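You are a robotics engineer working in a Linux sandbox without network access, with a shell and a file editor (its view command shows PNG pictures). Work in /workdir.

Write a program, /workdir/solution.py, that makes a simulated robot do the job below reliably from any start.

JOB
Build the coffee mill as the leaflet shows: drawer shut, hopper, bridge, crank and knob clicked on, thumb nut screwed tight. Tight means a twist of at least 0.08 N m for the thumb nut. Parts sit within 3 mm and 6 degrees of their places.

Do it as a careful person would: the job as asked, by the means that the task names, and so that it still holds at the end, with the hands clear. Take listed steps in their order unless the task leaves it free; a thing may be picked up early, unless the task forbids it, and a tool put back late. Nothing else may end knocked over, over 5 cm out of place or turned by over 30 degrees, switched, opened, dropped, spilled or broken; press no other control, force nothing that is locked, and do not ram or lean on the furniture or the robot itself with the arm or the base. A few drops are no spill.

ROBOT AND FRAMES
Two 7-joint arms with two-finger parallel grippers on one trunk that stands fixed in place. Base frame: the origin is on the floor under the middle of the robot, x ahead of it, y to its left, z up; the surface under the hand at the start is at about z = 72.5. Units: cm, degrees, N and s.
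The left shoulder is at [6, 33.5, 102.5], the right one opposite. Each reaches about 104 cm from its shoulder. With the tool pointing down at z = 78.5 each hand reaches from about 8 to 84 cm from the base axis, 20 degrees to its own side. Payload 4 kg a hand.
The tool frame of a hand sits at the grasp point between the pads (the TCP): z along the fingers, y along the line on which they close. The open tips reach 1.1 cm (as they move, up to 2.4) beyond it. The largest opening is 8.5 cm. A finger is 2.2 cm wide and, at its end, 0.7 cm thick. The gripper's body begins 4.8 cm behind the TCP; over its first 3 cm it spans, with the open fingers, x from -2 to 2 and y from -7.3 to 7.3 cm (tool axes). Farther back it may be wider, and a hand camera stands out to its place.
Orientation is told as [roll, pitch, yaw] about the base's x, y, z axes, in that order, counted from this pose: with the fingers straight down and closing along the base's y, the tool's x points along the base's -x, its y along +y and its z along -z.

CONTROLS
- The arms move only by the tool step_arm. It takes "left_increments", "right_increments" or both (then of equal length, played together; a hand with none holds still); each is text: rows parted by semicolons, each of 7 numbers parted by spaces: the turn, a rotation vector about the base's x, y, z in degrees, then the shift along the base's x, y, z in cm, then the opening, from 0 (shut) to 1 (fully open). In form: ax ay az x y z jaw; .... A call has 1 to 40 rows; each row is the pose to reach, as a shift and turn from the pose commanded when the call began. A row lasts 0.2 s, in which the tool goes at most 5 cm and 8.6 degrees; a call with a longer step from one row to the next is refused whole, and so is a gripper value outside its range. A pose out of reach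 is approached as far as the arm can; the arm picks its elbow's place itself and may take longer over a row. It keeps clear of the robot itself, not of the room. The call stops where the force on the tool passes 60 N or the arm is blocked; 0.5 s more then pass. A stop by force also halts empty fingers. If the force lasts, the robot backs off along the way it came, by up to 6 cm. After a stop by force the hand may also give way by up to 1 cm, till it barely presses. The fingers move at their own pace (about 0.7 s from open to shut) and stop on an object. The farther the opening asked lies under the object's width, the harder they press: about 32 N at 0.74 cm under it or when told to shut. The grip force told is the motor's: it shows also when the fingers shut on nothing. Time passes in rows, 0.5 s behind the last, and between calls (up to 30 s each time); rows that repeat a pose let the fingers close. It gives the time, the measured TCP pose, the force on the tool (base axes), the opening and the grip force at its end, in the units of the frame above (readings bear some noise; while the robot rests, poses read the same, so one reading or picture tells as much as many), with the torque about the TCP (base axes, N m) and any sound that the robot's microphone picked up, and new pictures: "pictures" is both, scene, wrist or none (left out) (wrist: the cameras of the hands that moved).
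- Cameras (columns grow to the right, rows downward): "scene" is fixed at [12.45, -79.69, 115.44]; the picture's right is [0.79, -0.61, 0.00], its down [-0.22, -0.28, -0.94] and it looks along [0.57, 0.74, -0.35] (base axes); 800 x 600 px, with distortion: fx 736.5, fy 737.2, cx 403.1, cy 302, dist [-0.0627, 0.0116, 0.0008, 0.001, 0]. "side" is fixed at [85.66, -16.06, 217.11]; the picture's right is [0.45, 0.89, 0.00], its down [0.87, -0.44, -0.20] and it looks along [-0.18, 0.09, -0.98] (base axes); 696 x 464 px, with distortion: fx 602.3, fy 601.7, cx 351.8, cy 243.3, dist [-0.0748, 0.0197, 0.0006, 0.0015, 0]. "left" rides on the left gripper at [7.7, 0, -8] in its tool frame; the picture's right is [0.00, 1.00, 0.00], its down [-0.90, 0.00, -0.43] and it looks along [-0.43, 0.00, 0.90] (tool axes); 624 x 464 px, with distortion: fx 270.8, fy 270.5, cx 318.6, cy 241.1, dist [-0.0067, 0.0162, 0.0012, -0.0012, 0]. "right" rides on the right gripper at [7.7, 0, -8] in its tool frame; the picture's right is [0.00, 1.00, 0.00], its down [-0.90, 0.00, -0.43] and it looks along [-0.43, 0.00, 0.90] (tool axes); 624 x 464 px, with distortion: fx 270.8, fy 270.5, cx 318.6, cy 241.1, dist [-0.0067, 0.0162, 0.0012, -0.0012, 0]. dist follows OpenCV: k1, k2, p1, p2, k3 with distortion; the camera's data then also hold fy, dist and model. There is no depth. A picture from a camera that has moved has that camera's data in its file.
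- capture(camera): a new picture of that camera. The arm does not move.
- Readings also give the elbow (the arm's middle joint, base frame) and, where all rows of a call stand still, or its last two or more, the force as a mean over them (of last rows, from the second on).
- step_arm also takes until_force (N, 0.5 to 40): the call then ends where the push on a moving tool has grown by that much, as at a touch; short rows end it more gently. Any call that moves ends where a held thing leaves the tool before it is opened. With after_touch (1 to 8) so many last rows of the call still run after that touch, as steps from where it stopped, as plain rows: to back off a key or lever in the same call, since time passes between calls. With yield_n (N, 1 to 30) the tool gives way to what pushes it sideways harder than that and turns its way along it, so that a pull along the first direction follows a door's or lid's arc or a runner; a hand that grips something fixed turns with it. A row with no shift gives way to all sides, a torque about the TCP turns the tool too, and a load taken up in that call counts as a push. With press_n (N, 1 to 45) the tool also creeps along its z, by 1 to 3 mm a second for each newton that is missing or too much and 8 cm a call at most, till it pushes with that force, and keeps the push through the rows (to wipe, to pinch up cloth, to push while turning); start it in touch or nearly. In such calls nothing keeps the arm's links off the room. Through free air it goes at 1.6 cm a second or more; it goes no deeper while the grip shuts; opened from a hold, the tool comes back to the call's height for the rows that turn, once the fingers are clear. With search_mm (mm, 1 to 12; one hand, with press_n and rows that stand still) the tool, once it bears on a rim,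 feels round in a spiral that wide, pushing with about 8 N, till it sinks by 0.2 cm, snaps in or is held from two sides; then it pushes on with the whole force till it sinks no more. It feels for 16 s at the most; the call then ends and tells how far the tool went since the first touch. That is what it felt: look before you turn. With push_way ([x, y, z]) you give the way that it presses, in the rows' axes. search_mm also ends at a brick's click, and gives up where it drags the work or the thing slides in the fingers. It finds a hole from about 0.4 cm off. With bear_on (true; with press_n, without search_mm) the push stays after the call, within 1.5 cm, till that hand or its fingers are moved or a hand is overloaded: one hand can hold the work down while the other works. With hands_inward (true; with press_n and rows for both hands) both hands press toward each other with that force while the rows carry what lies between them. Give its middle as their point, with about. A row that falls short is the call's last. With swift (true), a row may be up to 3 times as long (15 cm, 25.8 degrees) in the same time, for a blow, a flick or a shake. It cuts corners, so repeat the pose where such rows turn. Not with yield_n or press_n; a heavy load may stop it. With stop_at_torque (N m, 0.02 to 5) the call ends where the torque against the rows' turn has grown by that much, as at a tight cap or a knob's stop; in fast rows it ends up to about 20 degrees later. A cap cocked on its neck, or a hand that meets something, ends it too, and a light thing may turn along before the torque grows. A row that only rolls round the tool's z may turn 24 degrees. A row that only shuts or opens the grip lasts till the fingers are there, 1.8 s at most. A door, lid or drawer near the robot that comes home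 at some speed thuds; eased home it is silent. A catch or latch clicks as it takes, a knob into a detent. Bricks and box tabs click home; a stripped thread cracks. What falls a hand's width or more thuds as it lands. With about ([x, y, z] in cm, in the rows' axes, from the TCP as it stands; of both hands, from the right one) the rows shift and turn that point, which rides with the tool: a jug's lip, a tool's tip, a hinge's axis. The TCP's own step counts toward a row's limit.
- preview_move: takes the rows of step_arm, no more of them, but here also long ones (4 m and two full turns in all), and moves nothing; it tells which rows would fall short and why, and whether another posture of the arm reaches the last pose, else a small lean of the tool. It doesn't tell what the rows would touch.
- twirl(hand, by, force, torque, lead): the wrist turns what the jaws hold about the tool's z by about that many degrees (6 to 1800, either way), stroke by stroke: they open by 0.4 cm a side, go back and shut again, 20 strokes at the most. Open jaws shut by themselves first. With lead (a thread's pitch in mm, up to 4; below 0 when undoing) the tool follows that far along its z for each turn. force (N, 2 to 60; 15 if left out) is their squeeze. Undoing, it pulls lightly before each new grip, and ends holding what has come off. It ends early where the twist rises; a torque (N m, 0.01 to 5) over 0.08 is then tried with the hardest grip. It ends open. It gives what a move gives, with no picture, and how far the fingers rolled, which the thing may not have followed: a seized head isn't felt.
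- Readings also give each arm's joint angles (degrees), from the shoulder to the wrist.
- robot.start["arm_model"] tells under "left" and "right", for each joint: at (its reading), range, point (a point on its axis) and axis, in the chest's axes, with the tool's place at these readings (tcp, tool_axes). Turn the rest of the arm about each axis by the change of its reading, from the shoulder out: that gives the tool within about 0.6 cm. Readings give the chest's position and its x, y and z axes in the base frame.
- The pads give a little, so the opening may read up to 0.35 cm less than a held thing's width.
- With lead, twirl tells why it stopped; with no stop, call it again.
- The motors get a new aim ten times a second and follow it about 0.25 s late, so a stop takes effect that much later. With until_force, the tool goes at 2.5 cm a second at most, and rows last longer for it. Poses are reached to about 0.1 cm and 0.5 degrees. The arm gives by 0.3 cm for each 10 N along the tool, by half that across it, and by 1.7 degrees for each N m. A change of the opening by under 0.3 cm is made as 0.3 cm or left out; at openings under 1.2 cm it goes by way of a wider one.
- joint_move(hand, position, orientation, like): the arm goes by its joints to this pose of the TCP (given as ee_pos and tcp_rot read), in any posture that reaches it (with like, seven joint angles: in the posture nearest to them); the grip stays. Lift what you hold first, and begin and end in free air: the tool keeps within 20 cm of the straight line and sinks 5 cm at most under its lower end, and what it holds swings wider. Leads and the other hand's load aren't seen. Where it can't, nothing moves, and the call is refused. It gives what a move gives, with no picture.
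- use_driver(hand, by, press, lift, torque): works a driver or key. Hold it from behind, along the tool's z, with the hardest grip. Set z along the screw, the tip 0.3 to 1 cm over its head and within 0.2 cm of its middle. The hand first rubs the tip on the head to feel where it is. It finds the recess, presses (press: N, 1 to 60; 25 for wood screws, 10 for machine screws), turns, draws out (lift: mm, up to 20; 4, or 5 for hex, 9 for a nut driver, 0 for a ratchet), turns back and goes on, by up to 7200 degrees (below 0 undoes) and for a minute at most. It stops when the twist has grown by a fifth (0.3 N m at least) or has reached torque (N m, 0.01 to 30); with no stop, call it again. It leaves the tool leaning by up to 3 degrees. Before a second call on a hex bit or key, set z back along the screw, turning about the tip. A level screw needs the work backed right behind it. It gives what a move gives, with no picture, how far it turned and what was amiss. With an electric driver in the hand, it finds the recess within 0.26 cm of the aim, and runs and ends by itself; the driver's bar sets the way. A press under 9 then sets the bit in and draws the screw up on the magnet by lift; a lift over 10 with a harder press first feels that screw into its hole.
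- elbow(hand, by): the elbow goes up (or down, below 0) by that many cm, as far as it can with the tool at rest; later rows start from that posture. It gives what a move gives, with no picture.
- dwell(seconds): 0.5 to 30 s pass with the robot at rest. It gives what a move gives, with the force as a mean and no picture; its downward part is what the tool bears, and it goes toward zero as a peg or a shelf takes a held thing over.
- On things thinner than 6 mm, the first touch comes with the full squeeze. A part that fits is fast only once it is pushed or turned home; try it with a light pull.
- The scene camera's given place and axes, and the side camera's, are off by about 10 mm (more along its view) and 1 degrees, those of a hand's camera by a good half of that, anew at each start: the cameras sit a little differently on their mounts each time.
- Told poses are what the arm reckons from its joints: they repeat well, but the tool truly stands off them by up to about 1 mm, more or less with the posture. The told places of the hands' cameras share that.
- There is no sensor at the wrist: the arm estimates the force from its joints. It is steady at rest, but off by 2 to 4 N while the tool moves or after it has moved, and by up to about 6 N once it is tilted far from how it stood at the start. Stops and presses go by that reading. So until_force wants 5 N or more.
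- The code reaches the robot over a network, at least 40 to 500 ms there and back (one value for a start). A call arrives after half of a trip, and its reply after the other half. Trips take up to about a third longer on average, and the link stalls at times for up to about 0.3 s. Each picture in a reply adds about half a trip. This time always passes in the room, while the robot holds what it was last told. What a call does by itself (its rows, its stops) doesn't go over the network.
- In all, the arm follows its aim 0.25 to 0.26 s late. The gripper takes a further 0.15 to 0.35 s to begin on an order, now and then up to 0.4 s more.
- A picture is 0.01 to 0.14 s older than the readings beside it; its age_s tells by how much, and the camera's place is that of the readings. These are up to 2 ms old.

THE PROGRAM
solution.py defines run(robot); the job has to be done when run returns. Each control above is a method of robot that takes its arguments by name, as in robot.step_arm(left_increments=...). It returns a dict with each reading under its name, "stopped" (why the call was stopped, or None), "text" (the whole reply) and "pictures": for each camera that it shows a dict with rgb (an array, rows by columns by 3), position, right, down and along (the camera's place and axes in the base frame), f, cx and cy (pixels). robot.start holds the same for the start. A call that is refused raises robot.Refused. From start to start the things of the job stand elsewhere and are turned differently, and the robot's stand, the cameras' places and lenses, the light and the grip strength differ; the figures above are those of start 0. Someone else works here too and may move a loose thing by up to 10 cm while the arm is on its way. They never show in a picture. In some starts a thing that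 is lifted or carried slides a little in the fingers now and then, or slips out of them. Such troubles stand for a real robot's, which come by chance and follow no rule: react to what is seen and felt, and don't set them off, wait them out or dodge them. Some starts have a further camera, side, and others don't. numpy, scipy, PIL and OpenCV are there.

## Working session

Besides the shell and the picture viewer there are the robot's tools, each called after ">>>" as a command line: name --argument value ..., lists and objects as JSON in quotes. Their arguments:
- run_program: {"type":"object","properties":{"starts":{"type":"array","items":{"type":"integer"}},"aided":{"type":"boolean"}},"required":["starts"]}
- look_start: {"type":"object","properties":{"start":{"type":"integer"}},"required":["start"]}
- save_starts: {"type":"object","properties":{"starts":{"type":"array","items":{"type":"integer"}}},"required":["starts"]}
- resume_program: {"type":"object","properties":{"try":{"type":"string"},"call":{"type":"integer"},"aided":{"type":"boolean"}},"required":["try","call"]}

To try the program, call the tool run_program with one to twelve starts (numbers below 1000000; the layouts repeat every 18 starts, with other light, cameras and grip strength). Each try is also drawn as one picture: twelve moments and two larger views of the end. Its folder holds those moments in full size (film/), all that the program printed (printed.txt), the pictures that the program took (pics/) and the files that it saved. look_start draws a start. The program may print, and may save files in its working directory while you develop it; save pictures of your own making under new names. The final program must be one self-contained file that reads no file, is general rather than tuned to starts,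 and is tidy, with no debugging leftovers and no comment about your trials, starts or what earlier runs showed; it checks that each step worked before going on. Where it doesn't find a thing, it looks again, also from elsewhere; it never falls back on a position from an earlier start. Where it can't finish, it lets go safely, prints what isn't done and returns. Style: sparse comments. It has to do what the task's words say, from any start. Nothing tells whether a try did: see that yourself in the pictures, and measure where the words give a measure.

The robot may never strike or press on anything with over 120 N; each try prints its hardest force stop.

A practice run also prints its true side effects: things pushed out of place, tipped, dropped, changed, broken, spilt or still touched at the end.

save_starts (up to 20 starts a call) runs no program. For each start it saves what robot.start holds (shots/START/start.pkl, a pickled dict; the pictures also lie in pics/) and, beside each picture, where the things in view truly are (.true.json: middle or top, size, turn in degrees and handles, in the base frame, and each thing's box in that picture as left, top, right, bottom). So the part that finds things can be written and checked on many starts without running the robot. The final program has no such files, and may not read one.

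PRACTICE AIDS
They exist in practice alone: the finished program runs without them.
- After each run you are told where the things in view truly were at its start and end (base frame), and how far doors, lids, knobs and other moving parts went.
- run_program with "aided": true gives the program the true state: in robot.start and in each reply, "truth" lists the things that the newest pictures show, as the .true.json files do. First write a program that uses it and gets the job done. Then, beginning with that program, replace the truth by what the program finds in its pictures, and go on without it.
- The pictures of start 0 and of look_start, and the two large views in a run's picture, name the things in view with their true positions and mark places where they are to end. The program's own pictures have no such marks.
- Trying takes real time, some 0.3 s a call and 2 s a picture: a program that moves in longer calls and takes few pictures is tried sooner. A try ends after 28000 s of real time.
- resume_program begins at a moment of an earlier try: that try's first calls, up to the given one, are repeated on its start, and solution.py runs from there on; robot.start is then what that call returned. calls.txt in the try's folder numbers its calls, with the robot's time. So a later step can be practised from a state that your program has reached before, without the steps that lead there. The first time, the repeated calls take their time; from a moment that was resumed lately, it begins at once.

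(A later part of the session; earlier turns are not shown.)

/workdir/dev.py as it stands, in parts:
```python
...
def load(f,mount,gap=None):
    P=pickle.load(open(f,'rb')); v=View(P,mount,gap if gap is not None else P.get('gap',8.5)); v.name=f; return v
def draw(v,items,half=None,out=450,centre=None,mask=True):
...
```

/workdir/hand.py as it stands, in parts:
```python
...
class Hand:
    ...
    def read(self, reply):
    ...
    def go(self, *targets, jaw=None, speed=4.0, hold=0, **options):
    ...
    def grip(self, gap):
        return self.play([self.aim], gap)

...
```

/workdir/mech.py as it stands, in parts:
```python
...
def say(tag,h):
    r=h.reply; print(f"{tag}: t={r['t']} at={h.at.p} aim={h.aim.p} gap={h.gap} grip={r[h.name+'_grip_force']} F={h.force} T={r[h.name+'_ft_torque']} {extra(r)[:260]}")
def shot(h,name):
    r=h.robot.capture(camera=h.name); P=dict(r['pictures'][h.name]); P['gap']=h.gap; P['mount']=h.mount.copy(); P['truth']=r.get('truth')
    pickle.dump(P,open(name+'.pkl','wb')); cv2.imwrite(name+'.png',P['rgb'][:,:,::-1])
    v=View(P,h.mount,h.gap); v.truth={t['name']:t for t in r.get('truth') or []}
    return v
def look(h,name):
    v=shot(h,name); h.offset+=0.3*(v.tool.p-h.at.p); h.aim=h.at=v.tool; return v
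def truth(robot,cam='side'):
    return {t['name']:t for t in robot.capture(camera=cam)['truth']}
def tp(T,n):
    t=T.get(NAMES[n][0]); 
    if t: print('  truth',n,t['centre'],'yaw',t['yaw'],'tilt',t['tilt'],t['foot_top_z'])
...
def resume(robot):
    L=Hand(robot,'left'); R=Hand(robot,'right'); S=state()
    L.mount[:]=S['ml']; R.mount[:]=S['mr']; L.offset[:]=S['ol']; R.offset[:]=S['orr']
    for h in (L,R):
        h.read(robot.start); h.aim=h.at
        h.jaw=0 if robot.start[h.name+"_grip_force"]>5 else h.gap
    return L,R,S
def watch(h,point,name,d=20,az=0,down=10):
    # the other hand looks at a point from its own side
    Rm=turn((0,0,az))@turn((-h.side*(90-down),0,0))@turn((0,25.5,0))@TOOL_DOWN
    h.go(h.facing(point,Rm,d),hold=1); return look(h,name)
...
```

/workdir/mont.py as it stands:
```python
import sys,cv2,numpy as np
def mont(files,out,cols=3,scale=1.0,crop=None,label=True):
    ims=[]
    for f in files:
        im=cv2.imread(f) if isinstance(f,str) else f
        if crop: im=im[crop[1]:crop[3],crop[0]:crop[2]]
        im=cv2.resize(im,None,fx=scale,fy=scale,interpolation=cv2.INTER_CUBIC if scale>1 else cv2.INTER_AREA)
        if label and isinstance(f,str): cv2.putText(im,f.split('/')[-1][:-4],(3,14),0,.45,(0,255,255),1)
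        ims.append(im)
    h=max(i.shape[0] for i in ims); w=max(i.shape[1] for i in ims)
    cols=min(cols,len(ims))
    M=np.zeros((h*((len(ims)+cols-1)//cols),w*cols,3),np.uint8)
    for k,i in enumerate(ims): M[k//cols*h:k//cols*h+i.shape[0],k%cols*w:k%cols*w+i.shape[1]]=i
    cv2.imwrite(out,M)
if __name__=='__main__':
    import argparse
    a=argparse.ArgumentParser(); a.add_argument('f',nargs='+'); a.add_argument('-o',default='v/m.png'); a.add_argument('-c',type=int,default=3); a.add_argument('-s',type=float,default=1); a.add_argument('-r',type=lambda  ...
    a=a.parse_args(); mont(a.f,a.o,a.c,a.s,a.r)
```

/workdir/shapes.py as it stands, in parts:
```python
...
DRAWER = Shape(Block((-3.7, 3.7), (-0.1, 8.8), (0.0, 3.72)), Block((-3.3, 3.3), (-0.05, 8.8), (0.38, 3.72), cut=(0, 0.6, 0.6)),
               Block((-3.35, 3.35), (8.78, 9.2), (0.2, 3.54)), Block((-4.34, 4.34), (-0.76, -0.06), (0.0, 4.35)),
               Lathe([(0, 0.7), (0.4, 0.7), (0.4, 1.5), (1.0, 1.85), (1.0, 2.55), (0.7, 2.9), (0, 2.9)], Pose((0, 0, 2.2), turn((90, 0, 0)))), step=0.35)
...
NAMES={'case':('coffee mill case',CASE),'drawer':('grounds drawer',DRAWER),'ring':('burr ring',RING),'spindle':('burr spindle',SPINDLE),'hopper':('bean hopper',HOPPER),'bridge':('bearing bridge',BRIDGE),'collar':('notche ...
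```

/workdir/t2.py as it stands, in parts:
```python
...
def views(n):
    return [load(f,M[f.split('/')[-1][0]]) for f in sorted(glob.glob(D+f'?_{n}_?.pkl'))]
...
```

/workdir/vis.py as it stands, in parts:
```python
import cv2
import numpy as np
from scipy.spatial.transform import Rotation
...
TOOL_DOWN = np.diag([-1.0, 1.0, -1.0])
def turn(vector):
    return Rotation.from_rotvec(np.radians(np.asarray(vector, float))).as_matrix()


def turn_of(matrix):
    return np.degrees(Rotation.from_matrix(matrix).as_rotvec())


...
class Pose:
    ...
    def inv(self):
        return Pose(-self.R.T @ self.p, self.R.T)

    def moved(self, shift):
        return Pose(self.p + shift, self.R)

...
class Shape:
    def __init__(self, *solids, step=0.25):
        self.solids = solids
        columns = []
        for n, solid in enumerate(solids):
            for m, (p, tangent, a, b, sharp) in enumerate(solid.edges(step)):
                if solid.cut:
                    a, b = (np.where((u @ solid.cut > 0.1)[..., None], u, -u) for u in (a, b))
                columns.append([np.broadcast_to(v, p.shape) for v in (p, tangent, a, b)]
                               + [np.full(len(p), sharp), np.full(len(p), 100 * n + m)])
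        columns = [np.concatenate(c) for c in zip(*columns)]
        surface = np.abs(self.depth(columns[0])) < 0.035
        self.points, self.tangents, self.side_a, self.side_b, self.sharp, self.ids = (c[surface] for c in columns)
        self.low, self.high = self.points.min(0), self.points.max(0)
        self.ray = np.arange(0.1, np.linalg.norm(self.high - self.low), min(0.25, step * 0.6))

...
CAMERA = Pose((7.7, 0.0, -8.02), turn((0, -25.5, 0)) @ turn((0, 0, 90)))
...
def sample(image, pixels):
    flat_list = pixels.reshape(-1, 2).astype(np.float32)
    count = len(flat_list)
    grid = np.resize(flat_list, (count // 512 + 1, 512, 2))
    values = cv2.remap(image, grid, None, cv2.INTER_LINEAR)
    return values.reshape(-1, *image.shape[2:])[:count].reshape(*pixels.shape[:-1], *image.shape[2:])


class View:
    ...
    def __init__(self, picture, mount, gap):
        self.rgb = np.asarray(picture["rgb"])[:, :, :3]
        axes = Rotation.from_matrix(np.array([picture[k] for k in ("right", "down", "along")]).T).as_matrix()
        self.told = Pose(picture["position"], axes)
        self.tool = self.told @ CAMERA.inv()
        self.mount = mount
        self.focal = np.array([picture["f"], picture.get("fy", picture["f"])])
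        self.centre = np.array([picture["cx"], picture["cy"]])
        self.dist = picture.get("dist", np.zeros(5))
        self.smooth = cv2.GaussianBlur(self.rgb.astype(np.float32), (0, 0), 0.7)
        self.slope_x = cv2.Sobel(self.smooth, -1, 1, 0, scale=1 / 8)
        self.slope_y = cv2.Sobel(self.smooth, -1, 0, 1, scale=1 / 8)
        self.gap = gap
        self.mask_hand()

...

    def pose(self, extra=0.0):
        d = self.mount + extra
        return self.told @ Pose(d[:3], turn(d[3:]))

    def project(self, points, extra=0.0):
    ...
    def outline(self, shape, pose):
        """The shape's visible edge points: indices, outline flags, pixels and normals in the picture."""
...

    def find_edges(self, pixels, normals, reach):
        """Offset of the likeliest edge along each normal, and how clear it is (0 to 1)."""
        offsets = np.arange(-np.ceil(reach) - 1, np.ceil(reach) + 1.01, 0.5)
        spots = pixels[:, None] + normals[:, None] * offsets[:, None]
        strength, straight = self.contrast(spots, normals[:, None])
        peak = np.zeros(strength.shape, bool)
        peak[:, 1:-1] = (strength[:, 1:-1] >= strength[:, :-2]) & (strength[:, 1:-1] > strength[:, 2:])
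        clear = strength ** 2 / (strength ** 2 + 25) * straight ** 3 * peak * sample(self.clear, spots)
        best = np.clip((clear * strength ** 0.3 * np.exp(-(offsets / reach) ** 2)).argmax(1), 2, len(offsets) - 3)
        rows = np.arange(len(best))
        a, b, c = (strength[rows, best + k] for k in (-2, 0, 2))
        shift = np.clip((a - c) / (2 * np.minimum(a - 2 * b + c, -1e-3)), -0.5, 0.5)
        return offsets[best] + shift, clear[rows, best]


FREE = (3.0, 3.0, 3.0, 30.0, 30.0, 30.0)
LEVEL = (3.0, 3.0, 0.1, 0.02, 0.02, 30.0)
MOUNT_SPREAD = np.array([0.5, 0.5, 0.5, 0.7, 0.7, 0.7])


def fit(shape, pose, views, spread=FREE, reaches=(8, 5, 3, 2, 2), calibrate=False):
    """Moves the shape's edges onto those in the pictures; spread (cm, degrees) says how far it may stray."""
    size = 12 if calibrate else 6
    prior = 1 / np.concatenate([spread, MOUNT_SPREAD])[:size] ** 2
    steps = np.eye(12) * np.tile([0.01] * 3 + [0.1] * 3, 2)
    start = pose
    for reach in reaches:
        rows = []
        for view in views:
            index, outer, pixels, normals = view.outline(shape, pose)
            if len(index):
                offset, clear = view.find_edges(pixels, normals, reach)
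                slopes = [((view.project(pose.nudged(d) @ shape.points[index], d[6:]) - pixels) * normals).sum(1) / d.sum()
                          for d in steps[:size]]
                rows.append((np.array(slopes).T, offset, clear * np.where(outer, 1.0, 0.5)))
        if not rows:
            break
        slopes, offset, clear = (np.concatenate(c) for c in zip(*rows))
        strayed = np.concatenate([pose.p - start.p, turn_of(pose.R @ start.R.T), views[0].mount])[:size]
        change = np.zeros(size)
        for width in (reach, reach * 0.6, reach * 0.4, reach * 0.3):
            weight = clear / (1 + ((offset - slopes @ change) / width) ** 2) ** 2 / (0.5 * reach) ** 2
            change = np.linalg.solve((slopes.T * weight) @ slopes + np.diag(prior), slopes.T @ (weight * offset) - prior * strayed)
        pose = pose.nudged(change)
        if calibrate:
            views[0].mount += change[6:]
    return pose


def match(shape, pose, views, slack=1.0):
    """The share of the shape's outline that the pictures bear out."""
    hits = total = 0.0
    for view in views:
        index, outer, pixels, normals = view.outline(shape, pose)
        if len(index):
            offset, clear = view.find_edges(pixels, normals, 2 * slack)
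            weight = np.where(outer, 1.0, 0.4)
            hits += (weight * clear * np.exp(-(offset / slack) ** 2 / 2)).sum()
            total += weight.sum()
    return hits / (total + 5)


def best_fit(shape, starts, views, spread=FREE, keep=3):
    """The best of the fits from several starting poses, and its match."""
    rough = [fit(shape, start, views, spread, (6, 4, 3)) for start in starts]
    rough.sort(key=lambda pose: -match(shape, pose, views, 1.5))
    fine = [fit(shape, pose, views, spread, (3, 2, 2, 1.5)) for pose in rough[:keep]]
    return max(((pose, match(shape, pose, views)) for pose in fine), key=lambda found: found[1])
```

View /workdir/v/m.png

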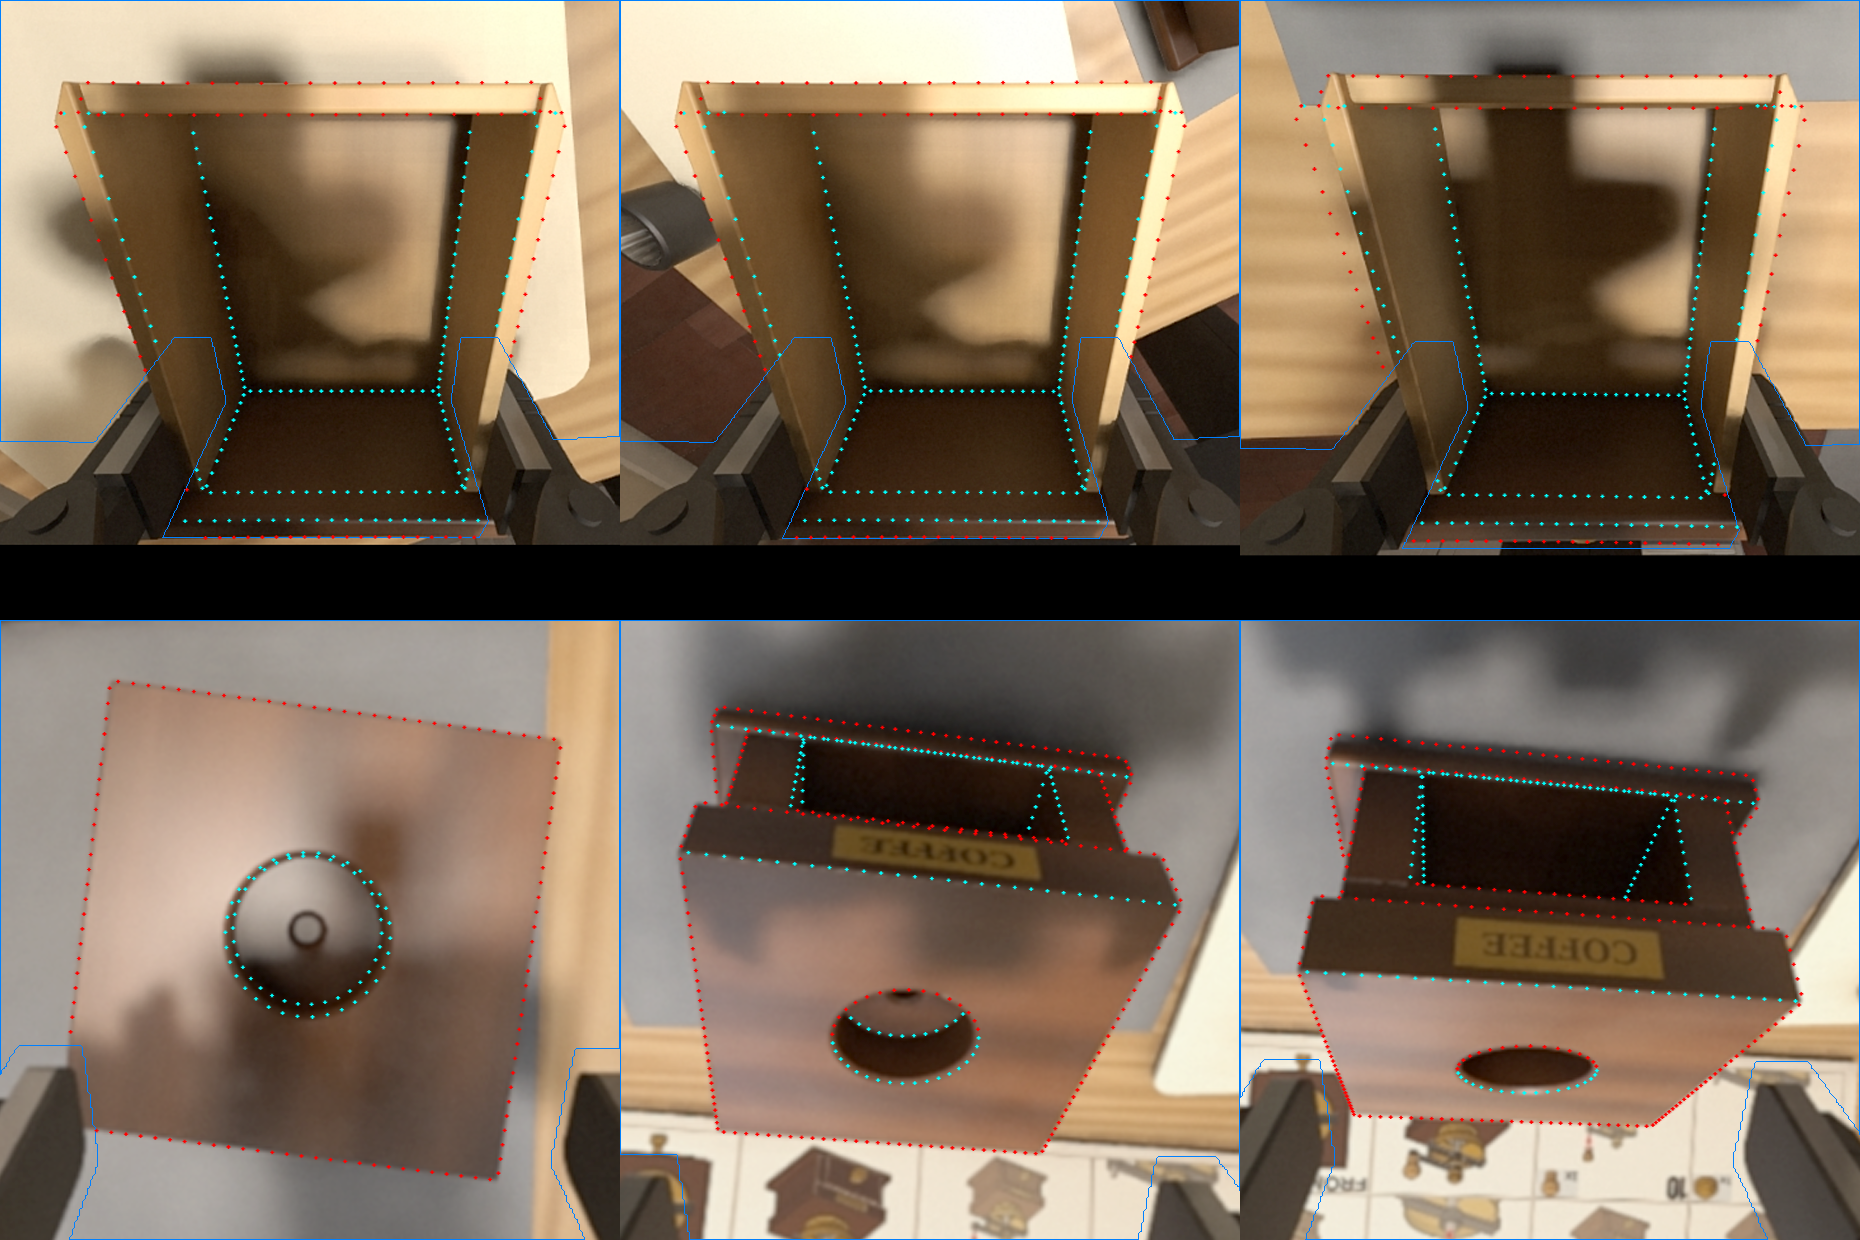

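```bash
cd /workdir; python3 - <<'E'
s=open('vis.py').read()
i=s.index('FREE = (3.0'); j=s.index('def match(')
s=s[:i]+'''FREE = (3.0, 3.0, 3.0, 30.0, 30.0, 30.0)
LEVEL = (3.0, 3.0, 0.1, 0.02, 0.02, 30.0)
GRIPPED = (0.3, 0.02, 0.3, 0.2, 4.0, 0.2)
MOUNT_SPREAD = np.array([0.5, 0.5, 0.7, 0.7, 0.7, 0.7])


def fit(shape, start, views, spread=FREE, reaches=(8, 5, 3, 2, 2), calibrate=False, pivot=None):
    """Moves the shape's edges onto those in the pictures; spread (cm, degrees) says how far it may stray."""
    size = 12 if calibrate else 6
    prior = 1 / np.concatenate([spread, MOUNT_SPREAD])[:size] ** 2
    steps = np.eye(12) * np.tile([0.01] * 3 + [0.1] * 3, 2)
    pivot = start @ shape.middle if pivot is None else np.asarray(pivot, float)
    strayed = np.zeros(12)

    def placed(d):
        return Pose(pivot + d[:3], turn(d[3:6])) @ start.moved(-pivot)

    for reach in reaches:
        pose, nearby = placed(strayed), [placed(strayed + d) for d in steps[:size]]
        rows = []
        for view in views:
            index, outer, pixels, normals = view.outline(shape, pose)
            if len(index):
                offset, clear = view.find_edges(pixels, normals, reach)
                slopes = [((view.project(near @ shape.points[index], d[6:]) - pixels) * normals).sum(1) / d.sum()
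                          for near, d in zip(nearby, steps)]
                rows.append((np.array(slopes).T, offset, clear * np.where(outer, 1.0, 0.5)))
        if not rows:
            break
        slopes, offset, clear = (np.concatenate(c) for c in zip(*rows))
        strayed[6:] = views[0].mount
        change = np.zeros(size)
        for width in (reach, reach * 0.6, reach * 0.4, reach * 0.3):
            weight = clear / (1 + ((offset - slopes @ change) / width) ** 2) ** 2 / (0.5 * reach) ** 2
            change = np.linalg.solve((slopes.T * weight) @ slopes + np.diag(prior), slopes.T @ (weight * offset) - prior * strayed[:size])
        strayed[:size] += change
        views[0].mount[:] = strayed[6:]
    return placed(strayed)


'''+s[j:]
i=s.index('def best_fit')
s=s[:i]+'''def best_fit(shape, starts, views, spread=FREE, pivot=None, keep=3):
    """The best of the fits from several starting poses, and its match."""
    rough = [fit(shape, start, views, spread, (6, 4, 3), pivot=pivot) for start in starts]
    rough.sort(key=lambda pose: -match(shape, pose, views, 1.5))
    fine = [fit(shape, pose, views, spread, (3, 2, 2, 1.5), pivot=pivot) for pose in rough[:keep]]
    return max(((pose, match(shape, pose, views)) for pose in fine), key=lambda found: found[1])
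'''
s=s.replace("        self.ray = np.arange","        self.middle = (self.low + self.high) / 2\n        self.ray = np.arange")
s=s.replace('''    def pose(self, extra=0.0):''','''    def in_tool(self):
        twin = copy.copy(self)
        twin.told, twin.tool = CAMERA, Pose()
        return twin

    def pose(self, extra=0.0):''')
s=s.replace("import cv2\n","import copy\n\nimport cv2\n",1)
open('vis.py','w').write(s)
s=open('mech.py').read()
s+='''def inhand(h,n,held,name,views=None):
    v=look(h,name); S=NAMES[n][1]
    p,s=best_fit(S,[held.moved((x,0,z)) for x,z in ((0,0),(0,.2),(0,-.2),(.2,0),(-.2,0))],[v.in_tool()],GRIPPED,(0,0,0))
    print('  inhand',n,'%.2f'%s,'shift',p@(held.inv().p),'turn',turn_of(p.R@held.R.T)); return p
'''
open('mech.py','w').write(s)
E
cat > t7.py <<'E'
from dev import *
from shapes import *
import pickle,time
S=pickle.load(open('state.pkl','rb'))
ims=[]
for f in ('runs/009_start27/hold0.pkl','runs/012_start27/hold.pkl','runs/012_start27/front.pkl','runs/011_start27/front.pkl','runs/011_start27/l-15.5.pkl'):
    v=load(f,S['ml']).in_tool(); t=time.time()
    p0=S['inh'].inv()
    p,s=best_fit(DRAWER,[p0.moved((0,0,z)) for z in (-.2,0,.2)],[v],GRIPPED,(0,0,0)); inh=p.inv(); print(f,inh.p,turn_of(inh.R@S['inh'].R.T),s,time.time()-t)
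    ims.append(draw(v,[(DRAWER,p)],out=620))
mont(ims,'v/m.png',3)
E
python3 t7.py
```

```text
runs/009_start27/hold0.pkl [-0.007  1.609  2.818] [ 0.153  0.246 -0.164] 0.5615847539229661 0.23276615142822266
runs/012_start27/hold.pkl [-0.01   1.605  2.801] [ 0.38   0.174 -0.222] 0.523544811988441 0.23313331604003906
runs/012_start27/front.pkl [0.005 1.61  3.005] [ 1.751  0.097 -0.114] 0.3959990834049767 0.23531222343444824
runs/011_start27/front.pkl [-0.003  1.615  2.816] [ 0.329 -0.002 -0.089] 0.5494823684119229 0.235137939453125
runs/011_start27/l-15.5.pkl [-0.004  1.645  2.826] [ 0.2   -0.013 -0.111] 0.49874757777933504 0.23428654670715332
```

```bash
cd /workdir; cp v/m.png v/m2.png; python3 mont.py runs/011_start27/front.png runs/012_start27/front.png runs/012_start27/hold.png -o v/a.png -s 1.0; python3 mont.py v/a.png v/m2.png -c 1 -o v/m.png
```

```text
(no output)
```

View /workdir/v/m.png

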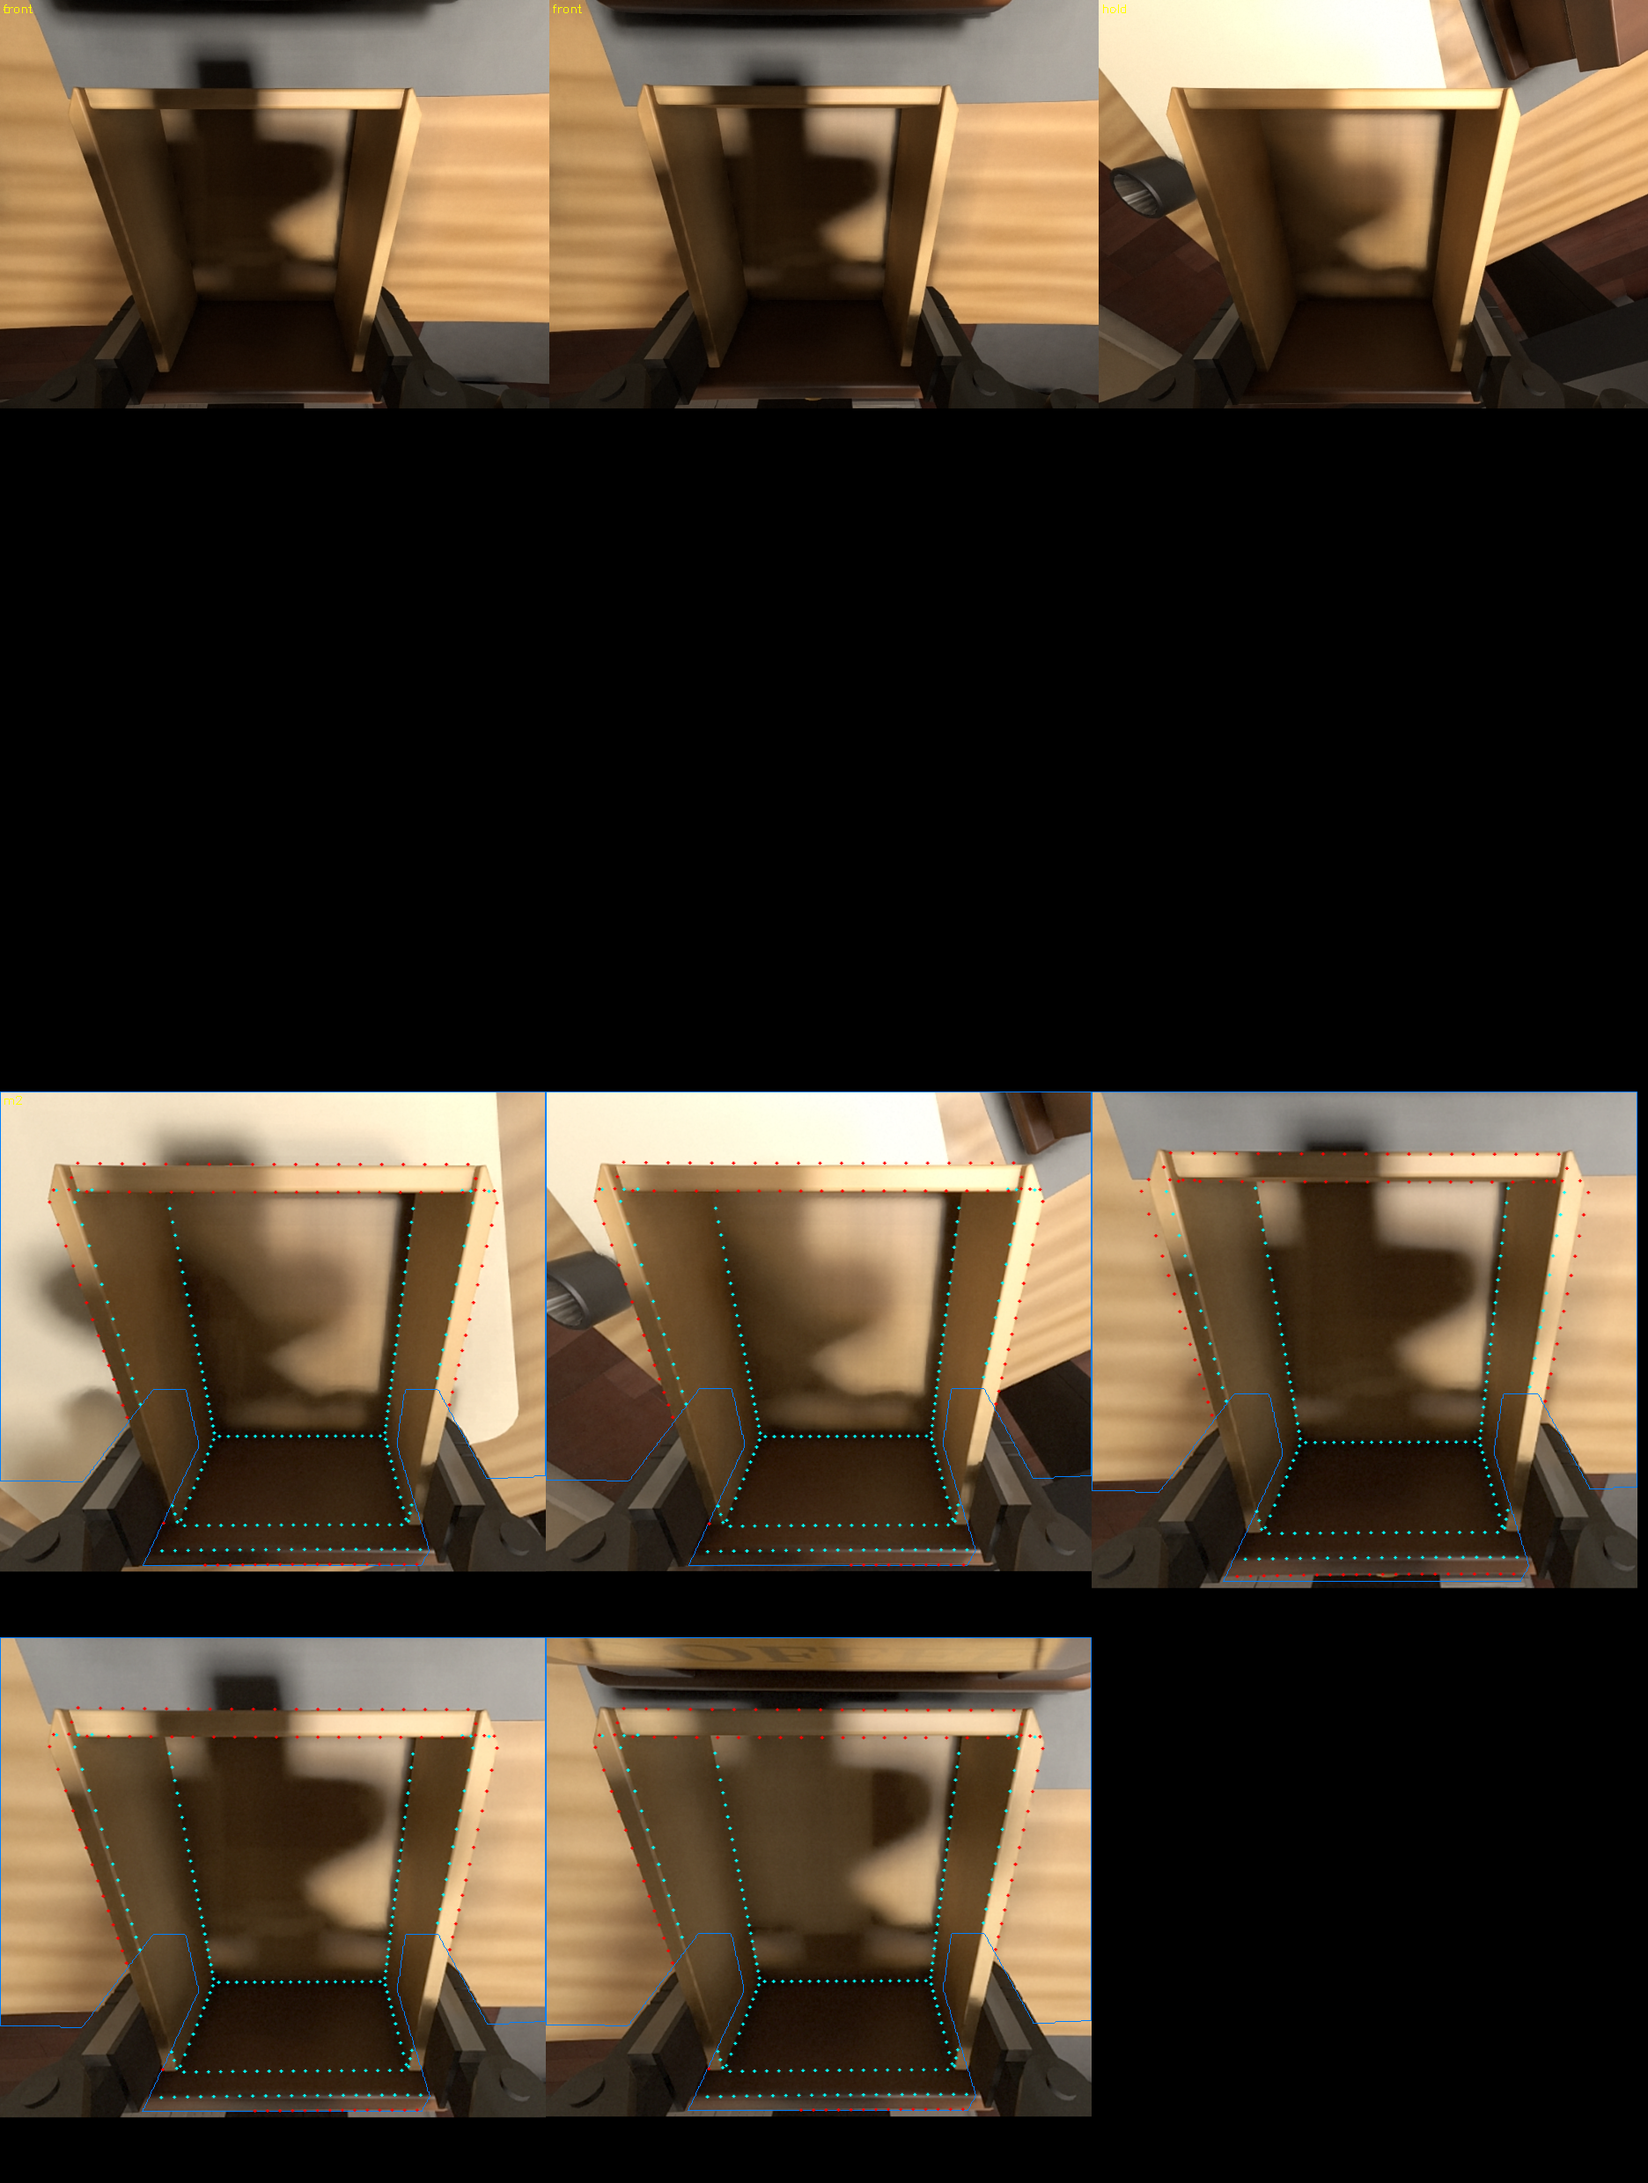

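```bash
cd /workdir; python3 - <<'E'
s=open('vis.py').read()
s=s.replace('''    def find_edges(self''','''    def edge_map(self, blur):
        """For each of eight directions, how near a clear edge of that direction is."""
        if blur not in self.maps:
            gx, gy = self.slope_x, self.slope_y
            xx, xy, yy = (gx * gx).sum(2), (gx * gy).sum(2), (gy * gy).sum(2)
            strength, angle = np.sqrt(xx + yy), np.arctan2(2 * xy, xx - yy) / 2
            grid = np.stack(np.meshgrid(*map(np.arange, strength.shape[::-1])), -1)
            across = np.stack([np.cos(angle), np.sin(angle)], -1)
            ridge = (strength >= sample(strength, grid + across)) & (strength >= sample(strength, grid - across))
            clear = strength ** 2 / (strength ** 2 + 25) * ridge * self.clear
            disc = cv2.getStructuringElement(cv2.MORPH_ELLIPSE, (2 * blur + 1,) * 2)
            layers = [clear * np.cos(angle - k * np.pi / 8) ** 16 for k in range(8)]
            self.maps[blur] = np.array([cv2.GaussianBlur(cv2.dilate(layer.astype(np.float32), disc), (0, 0), 0.7 * blur) for layer in layers])
        return self.maps[blur]

    def scores(self, shape, pose, shifts, blur):
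        """A rough match for the pose at each of the shifts, as a sum and the most it could be."""
        index, outer, _, normals = self.outline(shape, pose)
        pick = slice(None, None, len(index) // 90 + 1)
        weight = np.where(outer[pick], 1.0, 0.4) * (len(index) // 90 + 1)
        layer = np.round(np.arctan2(normals[pick, 1], normals[pick, 0]) / np.pi * 8).astype(int) % 8
        pixels = np.round(self.project(pose @ shape.points[index[pick]] + shifts[:, None])).astype(int)
        cols, rows = (np.clip(pixels[..., k], 0, self.clear.shape[1 - k] - 1) for k in (0, 1))
        return self.edge_map(blur)[layer, rows, cols] @ weight, self.clear[rows, cols] @ weight

    def find_edges(self''')
s=s.replace("        self.gap = gap\n","        self.gap, self.maps = gap, {}\n")
s+='''

def grid(*axes):
    return np.stack(np.meshgrid(*axes, indexing="ij"), -1).reshape(-1, len(axes))


def search(shape, poses, shifts, views, blur, count=6, apart=0.2):
    """The likeliest of the poses, each tried at all the shifts."""
    table = []
    for pose in poses:
        hits, most = np.sum([view.scores(shape, pose, shifts, blur) for view in views], 0)
        table.append(hits / (most + 10))
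    table, found = np.array(table), []
    for k in np.argsort(-table, axis=None)[:300]:
        pose = poses[k // len(shifts)].moved(shifts[k % len(shifts)])
        corners = pose @ grid(*zip(shape.low, shape.high))
        if all(np.linalg.norm(corners - other, axis=1).max() > apart for _, other in found):
            found.append((pose, corners))
        if len(found) == count:
            break
    return [pose for pose, _ in found]
'''
open('vis.py','w').write(s)
s=open('mech.py').read()
s=s[:s.index('def inhand')]+'''def inhand(h,n,held,name):
    v=look(h,name).in_tool(); S=NAMES[n][1]
    starts=search(S,[Pose(R=turn((0,a,0)))@held for a in np.arange(-10,10.1,1)],grid(np.arange(-.8,.81,.1),[0],np.arange(-.6,1.21,.1)),[v],2)
    p,s=best_fit(S,[held]+starts,[v],GRIPPED,(0,0,0))
    print('  inhand',n,'%.2f'%s,'shift',p@(held.inv().p),'turn',turn_of(p.R@held.R.T)); return p
'''
open('mech.py','w').write(s)
E
cat > t7.py <<'E'
from dev import *
from shapes import *
import pickle,time
S=pickle.load(open('state.pkl','rb'))
ims=[]
for f in ('runs/009_start27/hold0.pkl','runs/012_start27/hold.pkl','runs/012_start27/front.pkl','runs/011_start27/front.pkl','runs/011_start27/l-15.5.pkl'):
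    v=load(f,S['ml']).in_tool(); t=time.time()
    held=S['inh'].inv()
    starts=search(DRAWER,[Pose(R=turn((0,a,0)))@held for a in np.arange(-10,10.1,1)],grid(np.arange(-.8,.81,.1),[0],np.arange(-.6,1.21,.1)),[v],2); t1=time.time()-t
    p,s=best_fit(DRAWER,starts,[v],GRIPPED,(0,0,0)); inh=p.inv(); print(f,inh.p,turn_of(inh.R@S['inh'].R.T),s,t1,time.time()-t)
E
python3 t7.py
cat > solution.py <<'E'
import sys; sys.path.insert(0,'/workdir')
from mech import *
def run(robot):
    L,R,S=resume(robot); T=S['T']; case=S['case']; case.p[2]=72.5
    held=inhand(L,'drawer',S['inh'].inv(),'hold')
    at=lambda y,z=1.33: case@Pose((0,y,z))@held.inv()
    L.go(at(-17.5,10.5)); L.go(at(-17,2),speed=2,hold=1); say('front',L); held=inhand(L,'drawer',held,'front')
    L.go(at(-16),speed=1)
    watch(R,case@(0,-6,4),'w0',24,down=25)
    for y in (-15,-14,-13,-11.5,-10.0):
        L.go(at(y),speed=0.5,until_force=7); say(f'in {y}',L)
        if y in (-15,-13): shot(R,f'w{y}')
    shot(R,'w1'); Tn=truth(robot,'right'); tp(Tn,'case'); tp(Tn,'drawer')
    L.grip(8.5); shot(R,'w2')
    L.go(L.aim.moved((0,0,5)),speed=2); say('up',L); shot(R,'w3')
    push=lambda y,z: case@Pose((0,y-2.9-1.1,z),turn((0,0,270))@TOOL_DOWN)
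    L.go(push(-12,8.8)); L.grip(0); L.go(push(-12,4.6),speed=2); shot(R,'w4')
    for y in (-8,-6.5,-5.9,-5.6,-5.3,-5.0):
        L.go(push(y,4.6),speed=0.5,until_force=12); say(f'push {y}',L); Tn=truth(robot,'right'); tp(Tn,'case'); tp(Tn,'drawer')
    shot(R,'w5')
    L.go(push(-7,4.6),push(-7,14),speed=2); say('clear',L); shot(R,'w6')
    L.go(L.aim,jaw=8.5)
E
```

```text
runs/009_start27/hold0.pkl [-0.007  1.609  2.818] [ 0.153  0.246 -0.164] 0.561605195739161 0.3287215232849121 0.6779079437255859
runs/012_start27/hold.pkl [-0.01   1.605  2.801] [ 0.382  0.171 -0.221] 0.5232465154647971 0.31896185874938965 0.666978120803833
runs/012_start27/front.pkl [-0.005  1.535  3.002] [ 3.43   0.239 -0.187] 0.5216452183746426 0.32611584663391113 0.6754989624023438
runs/011_start27/front.pkl [-0.003  1.616  2.816] [ 0.34  -0.008 -0.083] 0.5481606240996596 0.3271143436431885 0.6777851581573486
runs/011_start27/l-15.5.pkl [-0.005  1.645  2.826] [ 0.201 -0.012 -0.112] 0.49891781936120216 0.32617640495300293 0.6841700077056885
```

>>> resume_program --try "009_start27" --call 67 --aided true

```text
start 27: the program ran to its end; ended at 145 s after 40 calls; force stops 0; side effects: none; picture: runs/013_start27/film.png
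truly, at the start (base frame, cm): coffee mill case middle [56.7, -8.1, 76.6], turned 13.0 degrees; grounds drawer middle [51.9, 14.8, 75.5], turned -122.0 degrees; burr ring middle [60.3, 29.0, 74.5], turned 34.0 degrees; burr spindle middle [69.7, 8.6, 79.1], turned -103.0 degrees; notched collar middle [61.8, -36.2, 73.7], turned -138.0 degrees; bean hopper middle [70.5, -27.6, 75.3], turned -172.0 degrees; bearing bridge middle [73.7, 18.4, 74.3], turned -146.0 degrees; mill crank middle [70.3, -39.7, 74.4], turned -167.0 degrees; thumb nut middle [41.4, -28.3, 73.4], turned -29.0 degrees; crank knob middle [49.2, -29.3, 74.5], turned -46.0 degrees; cream prep board middle [61.2, 16.2, 73.4], turned -103.0 degrees; green prep board middle [59.7, -31.5, 72.9], turned -77.0 degrees; coffee mill leaflet middle [90.9, 0.0, 85.8], turned -93.0 degrees
truly, at the end (base frame, cm): coffee mill case middle [65.9, -4.2, 76.6], turned -90.0 degrees; grounds drawer middle [55.9, -4.2, 75.4], turned -90.0 degrees; burr ring middle [60.3, 29.0, 74.5], turned 34.0 degrees; burr spindle middle [69.7, 8.6, 79.1], turned -103.0 degrees; notched collar middle [61.8, -36.2, 73.7], turned -138.0 degrees; bean hopper middle [70.5, -27.6, 75.3], turned -172.0 degrees; bearing bridge middle [73.7, 18.4, 74.3], turned -146.0 degrees; mill crank middle [70.3, -39.7, 74.4], turned -167.0 degrees; thumb nut middle [41.4, -28.3, 73.4], turned -29.0 degrees; crank knob middle [49.2, -29.3, 74.5], turned -46.0 degrees; green prep board middle [59.7, -31.5, 72.9], turned -77.0 degrees; cream prep board middle [61.2, 16.2, 73.4], turned -103.0 degrees; coffee mill leaflet middle [90.9, 0.0, 85.8], turned -93.0 degrees
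0.5 at=[44.6  -3.92 76.59] aim=[44.65 -3.92 76.65] gap=7.39 grip=35.0 F=[-1.3  1.  -1.1] T=[-0.32, -0.18, 0.05] 
in -14: t=121.8 at=[45.4  -4.   76.64] aim=[45.65 -3.93 76.65] gap=7.39 grip=34.1 F=[-5.2 -0.1 -0.2] T=[-0.22, -0.37, -0.08] 
in -13: t=122.8 at=[46.43 -4.02 76.62] aim=[46.65 -3.93 76.65] gap=7.39 grip=34.5 F=[-5.8  0.6  0. ] T=[-0.31, -0.35, 0.02] 
in -11.5: t=124.2 at=[47.96 -3.98 76.69] aim=[48.15 -3.93 76.65] gap=7.39 grip=35.1 F=[-5.6  0.2 -0.8] T=[-0.19, -0.37, 0.13] 
in -10.0: t=125.4 at=[49.41 -4.03 76.66] aim=[49.65 -3.93 76.65] gap=7.39 grip=34.4 F=[-5.2  0.1 -0.2] T=[-0.16, -0.18, 0.0] 
  truth case [62.8, -4.1, 76.6] yaw -90.0 tilt 0 [72.5, 80.7]
  truth drawer [50.9, -4.1, 76.2] yaw -90.0 tilt 3 [73.7, 78.7]
up: t=128.4 at=[49.66 -3.96 81.7 ] aim=[49.65 -3.93 81.65] gap=8.48 grip=0.0 F=[-1.1  0.9 -1.2] T=[-0.07, -0.16, -0.06] 
push -8: t=135.7 at=[45.81 -4.01 77.15] aim=[46.04 -3.93 77.1 ] gap=0.0 grip=24.6 F=[-5.1  0.2  0.3] T=[-0.13, -0.07, 0.0] 
  truth case [63.3, -4.1, 76.6] yaw -90.0 tilt 0 [72.5, 80.7]
  truth drawer [53.0, -4.2, 75.3] yaw -90.0 tilt 8 [72.2, 78.3]
push -6.5: t=137.1 at=[47.18 -3.96 77.08] aim=[47.54 -3.94 77.1 ] gap=0.0 grip=24.4 F=[-6.2 -0.1  1.8] T=[-0.18, -0.05, 0.16] 
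  truth case [64.7, -4.1, 76.6] yaw -90.0 tilt 0 [72.5, 80.7]
  truth drawer [54.5, -4.1, 75.4] yaw -90.0 tilt 8 [72.4, 78.3]
push -5.9: t=138.3 at=[47.84 -4.07 77.09] aim=[48.14 -3.94 77.1 ] gap=0.0 grip=24.9 F=[-6.2  0.8  3.1] T=[-0.15, -0.1, 0.12] 
  truth case [65.2, -4.1, 76.6] yaw -90.0 tilt 0 [72.5, 80.7]
  truth drawer [55.1, -4.2, 75.4] yaw -90.0 tilt 8 [72.4, 78.4]
push -5.6: t=139.3 at=[48.11 -4.   77.09] aim=[48.44 -3.94 77.1 ] gap=0.0 grip=24.7 F=[-7.9  2.1  1.7] T=[-0.16, -0.21, 0.07] 
  truth case [65.4, -4.1, 76.6] yaw -90.0 tilt 0 [72.5, 80.7]
  truth drawer [55.4, -4.2, 75.4] yaw -90.0 tilt 7 [72.4, 78.3]
push -5.3: t=140.3 at=[48.4  -4.05 77.12] aim=[48.74 -3.94 77.1 ] gap=0.0 grip=24.9 F=[-6.7  0.6  0.6] T=[-0.17, -0.19, 0.07] 
  truth case [65.6, -4.2, 76.6] yaw -90.0 tilt 0 [72.5, 80.7]
  truth drawer [55.6, -4.2, 75.4] yaw -90.0 tilt 7 [72.4, 78.4]
push -5.0: t=141.3 at=[48.7  -4.03 77.14] aim=[49.04 -3.94 77.1 ] gap=0.0 grip=25.3 F=[-6.1  1.   0.3] T=[-0.14, -0.08, -0.06] 
  truth case [65.9, -4.2, 76.6] yaw -90.0 tilt 0 [72.5, 80.7]
  truth drawer [55.9, -4.2, 75.4] yaw -90.0 tilt 7 [72.5, 78.3]
clear: t=143.5 at=[47.05 -3.92 86.51] aim=[47.04 -3.94 86.5 ] gap=0.0 grip=28.3 F=[-0.5  0.1 -1.4] T=[-0.15, 0.11, 0.1]
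```

```bash
cd /workdir; cut -c1-170 runs/013_start27/printed.txt | head -5; cd runs/013_start27; python3 ../../mont.py hold.png front.png w0.png w-15.png w-13.png w1.png -o ../../v/m.png
```

```text
  inhand drawer 0.52 shift [-0.01  0.01  0.1 ] turn [-0.17 -0.38 -0.22]
front: t=113.9 at=[42.64 -3.88 77.26] aim=[42.64 -3.92 77.3 ] gap=7.39 grip=34.5 F=[-1.4  0.9 -1.6] T=[-0.29, -0.16, 0.07] 
  inhand drawer 0.54 shift [-0.01 -0.    0.01] turn [-0.    0.07  0.02]
in -15: t=120.5 at=[44.6  -3.92 76.59] aim=[44.65 -3.92 76.65] gap=7.39 grip=35.0 F=[-1.3  1.  -1.1] T=[-0.32, -0.18, 0.05] 
in -14: t=121.8 at=[45.4  -4.   76.64] aim=[45.65 -3.93 76.65] gap=7.39 grip=34.1 F=[-5.2 -0.1 -0.2] T=[-0.22, -0.37, -0.08] 
```

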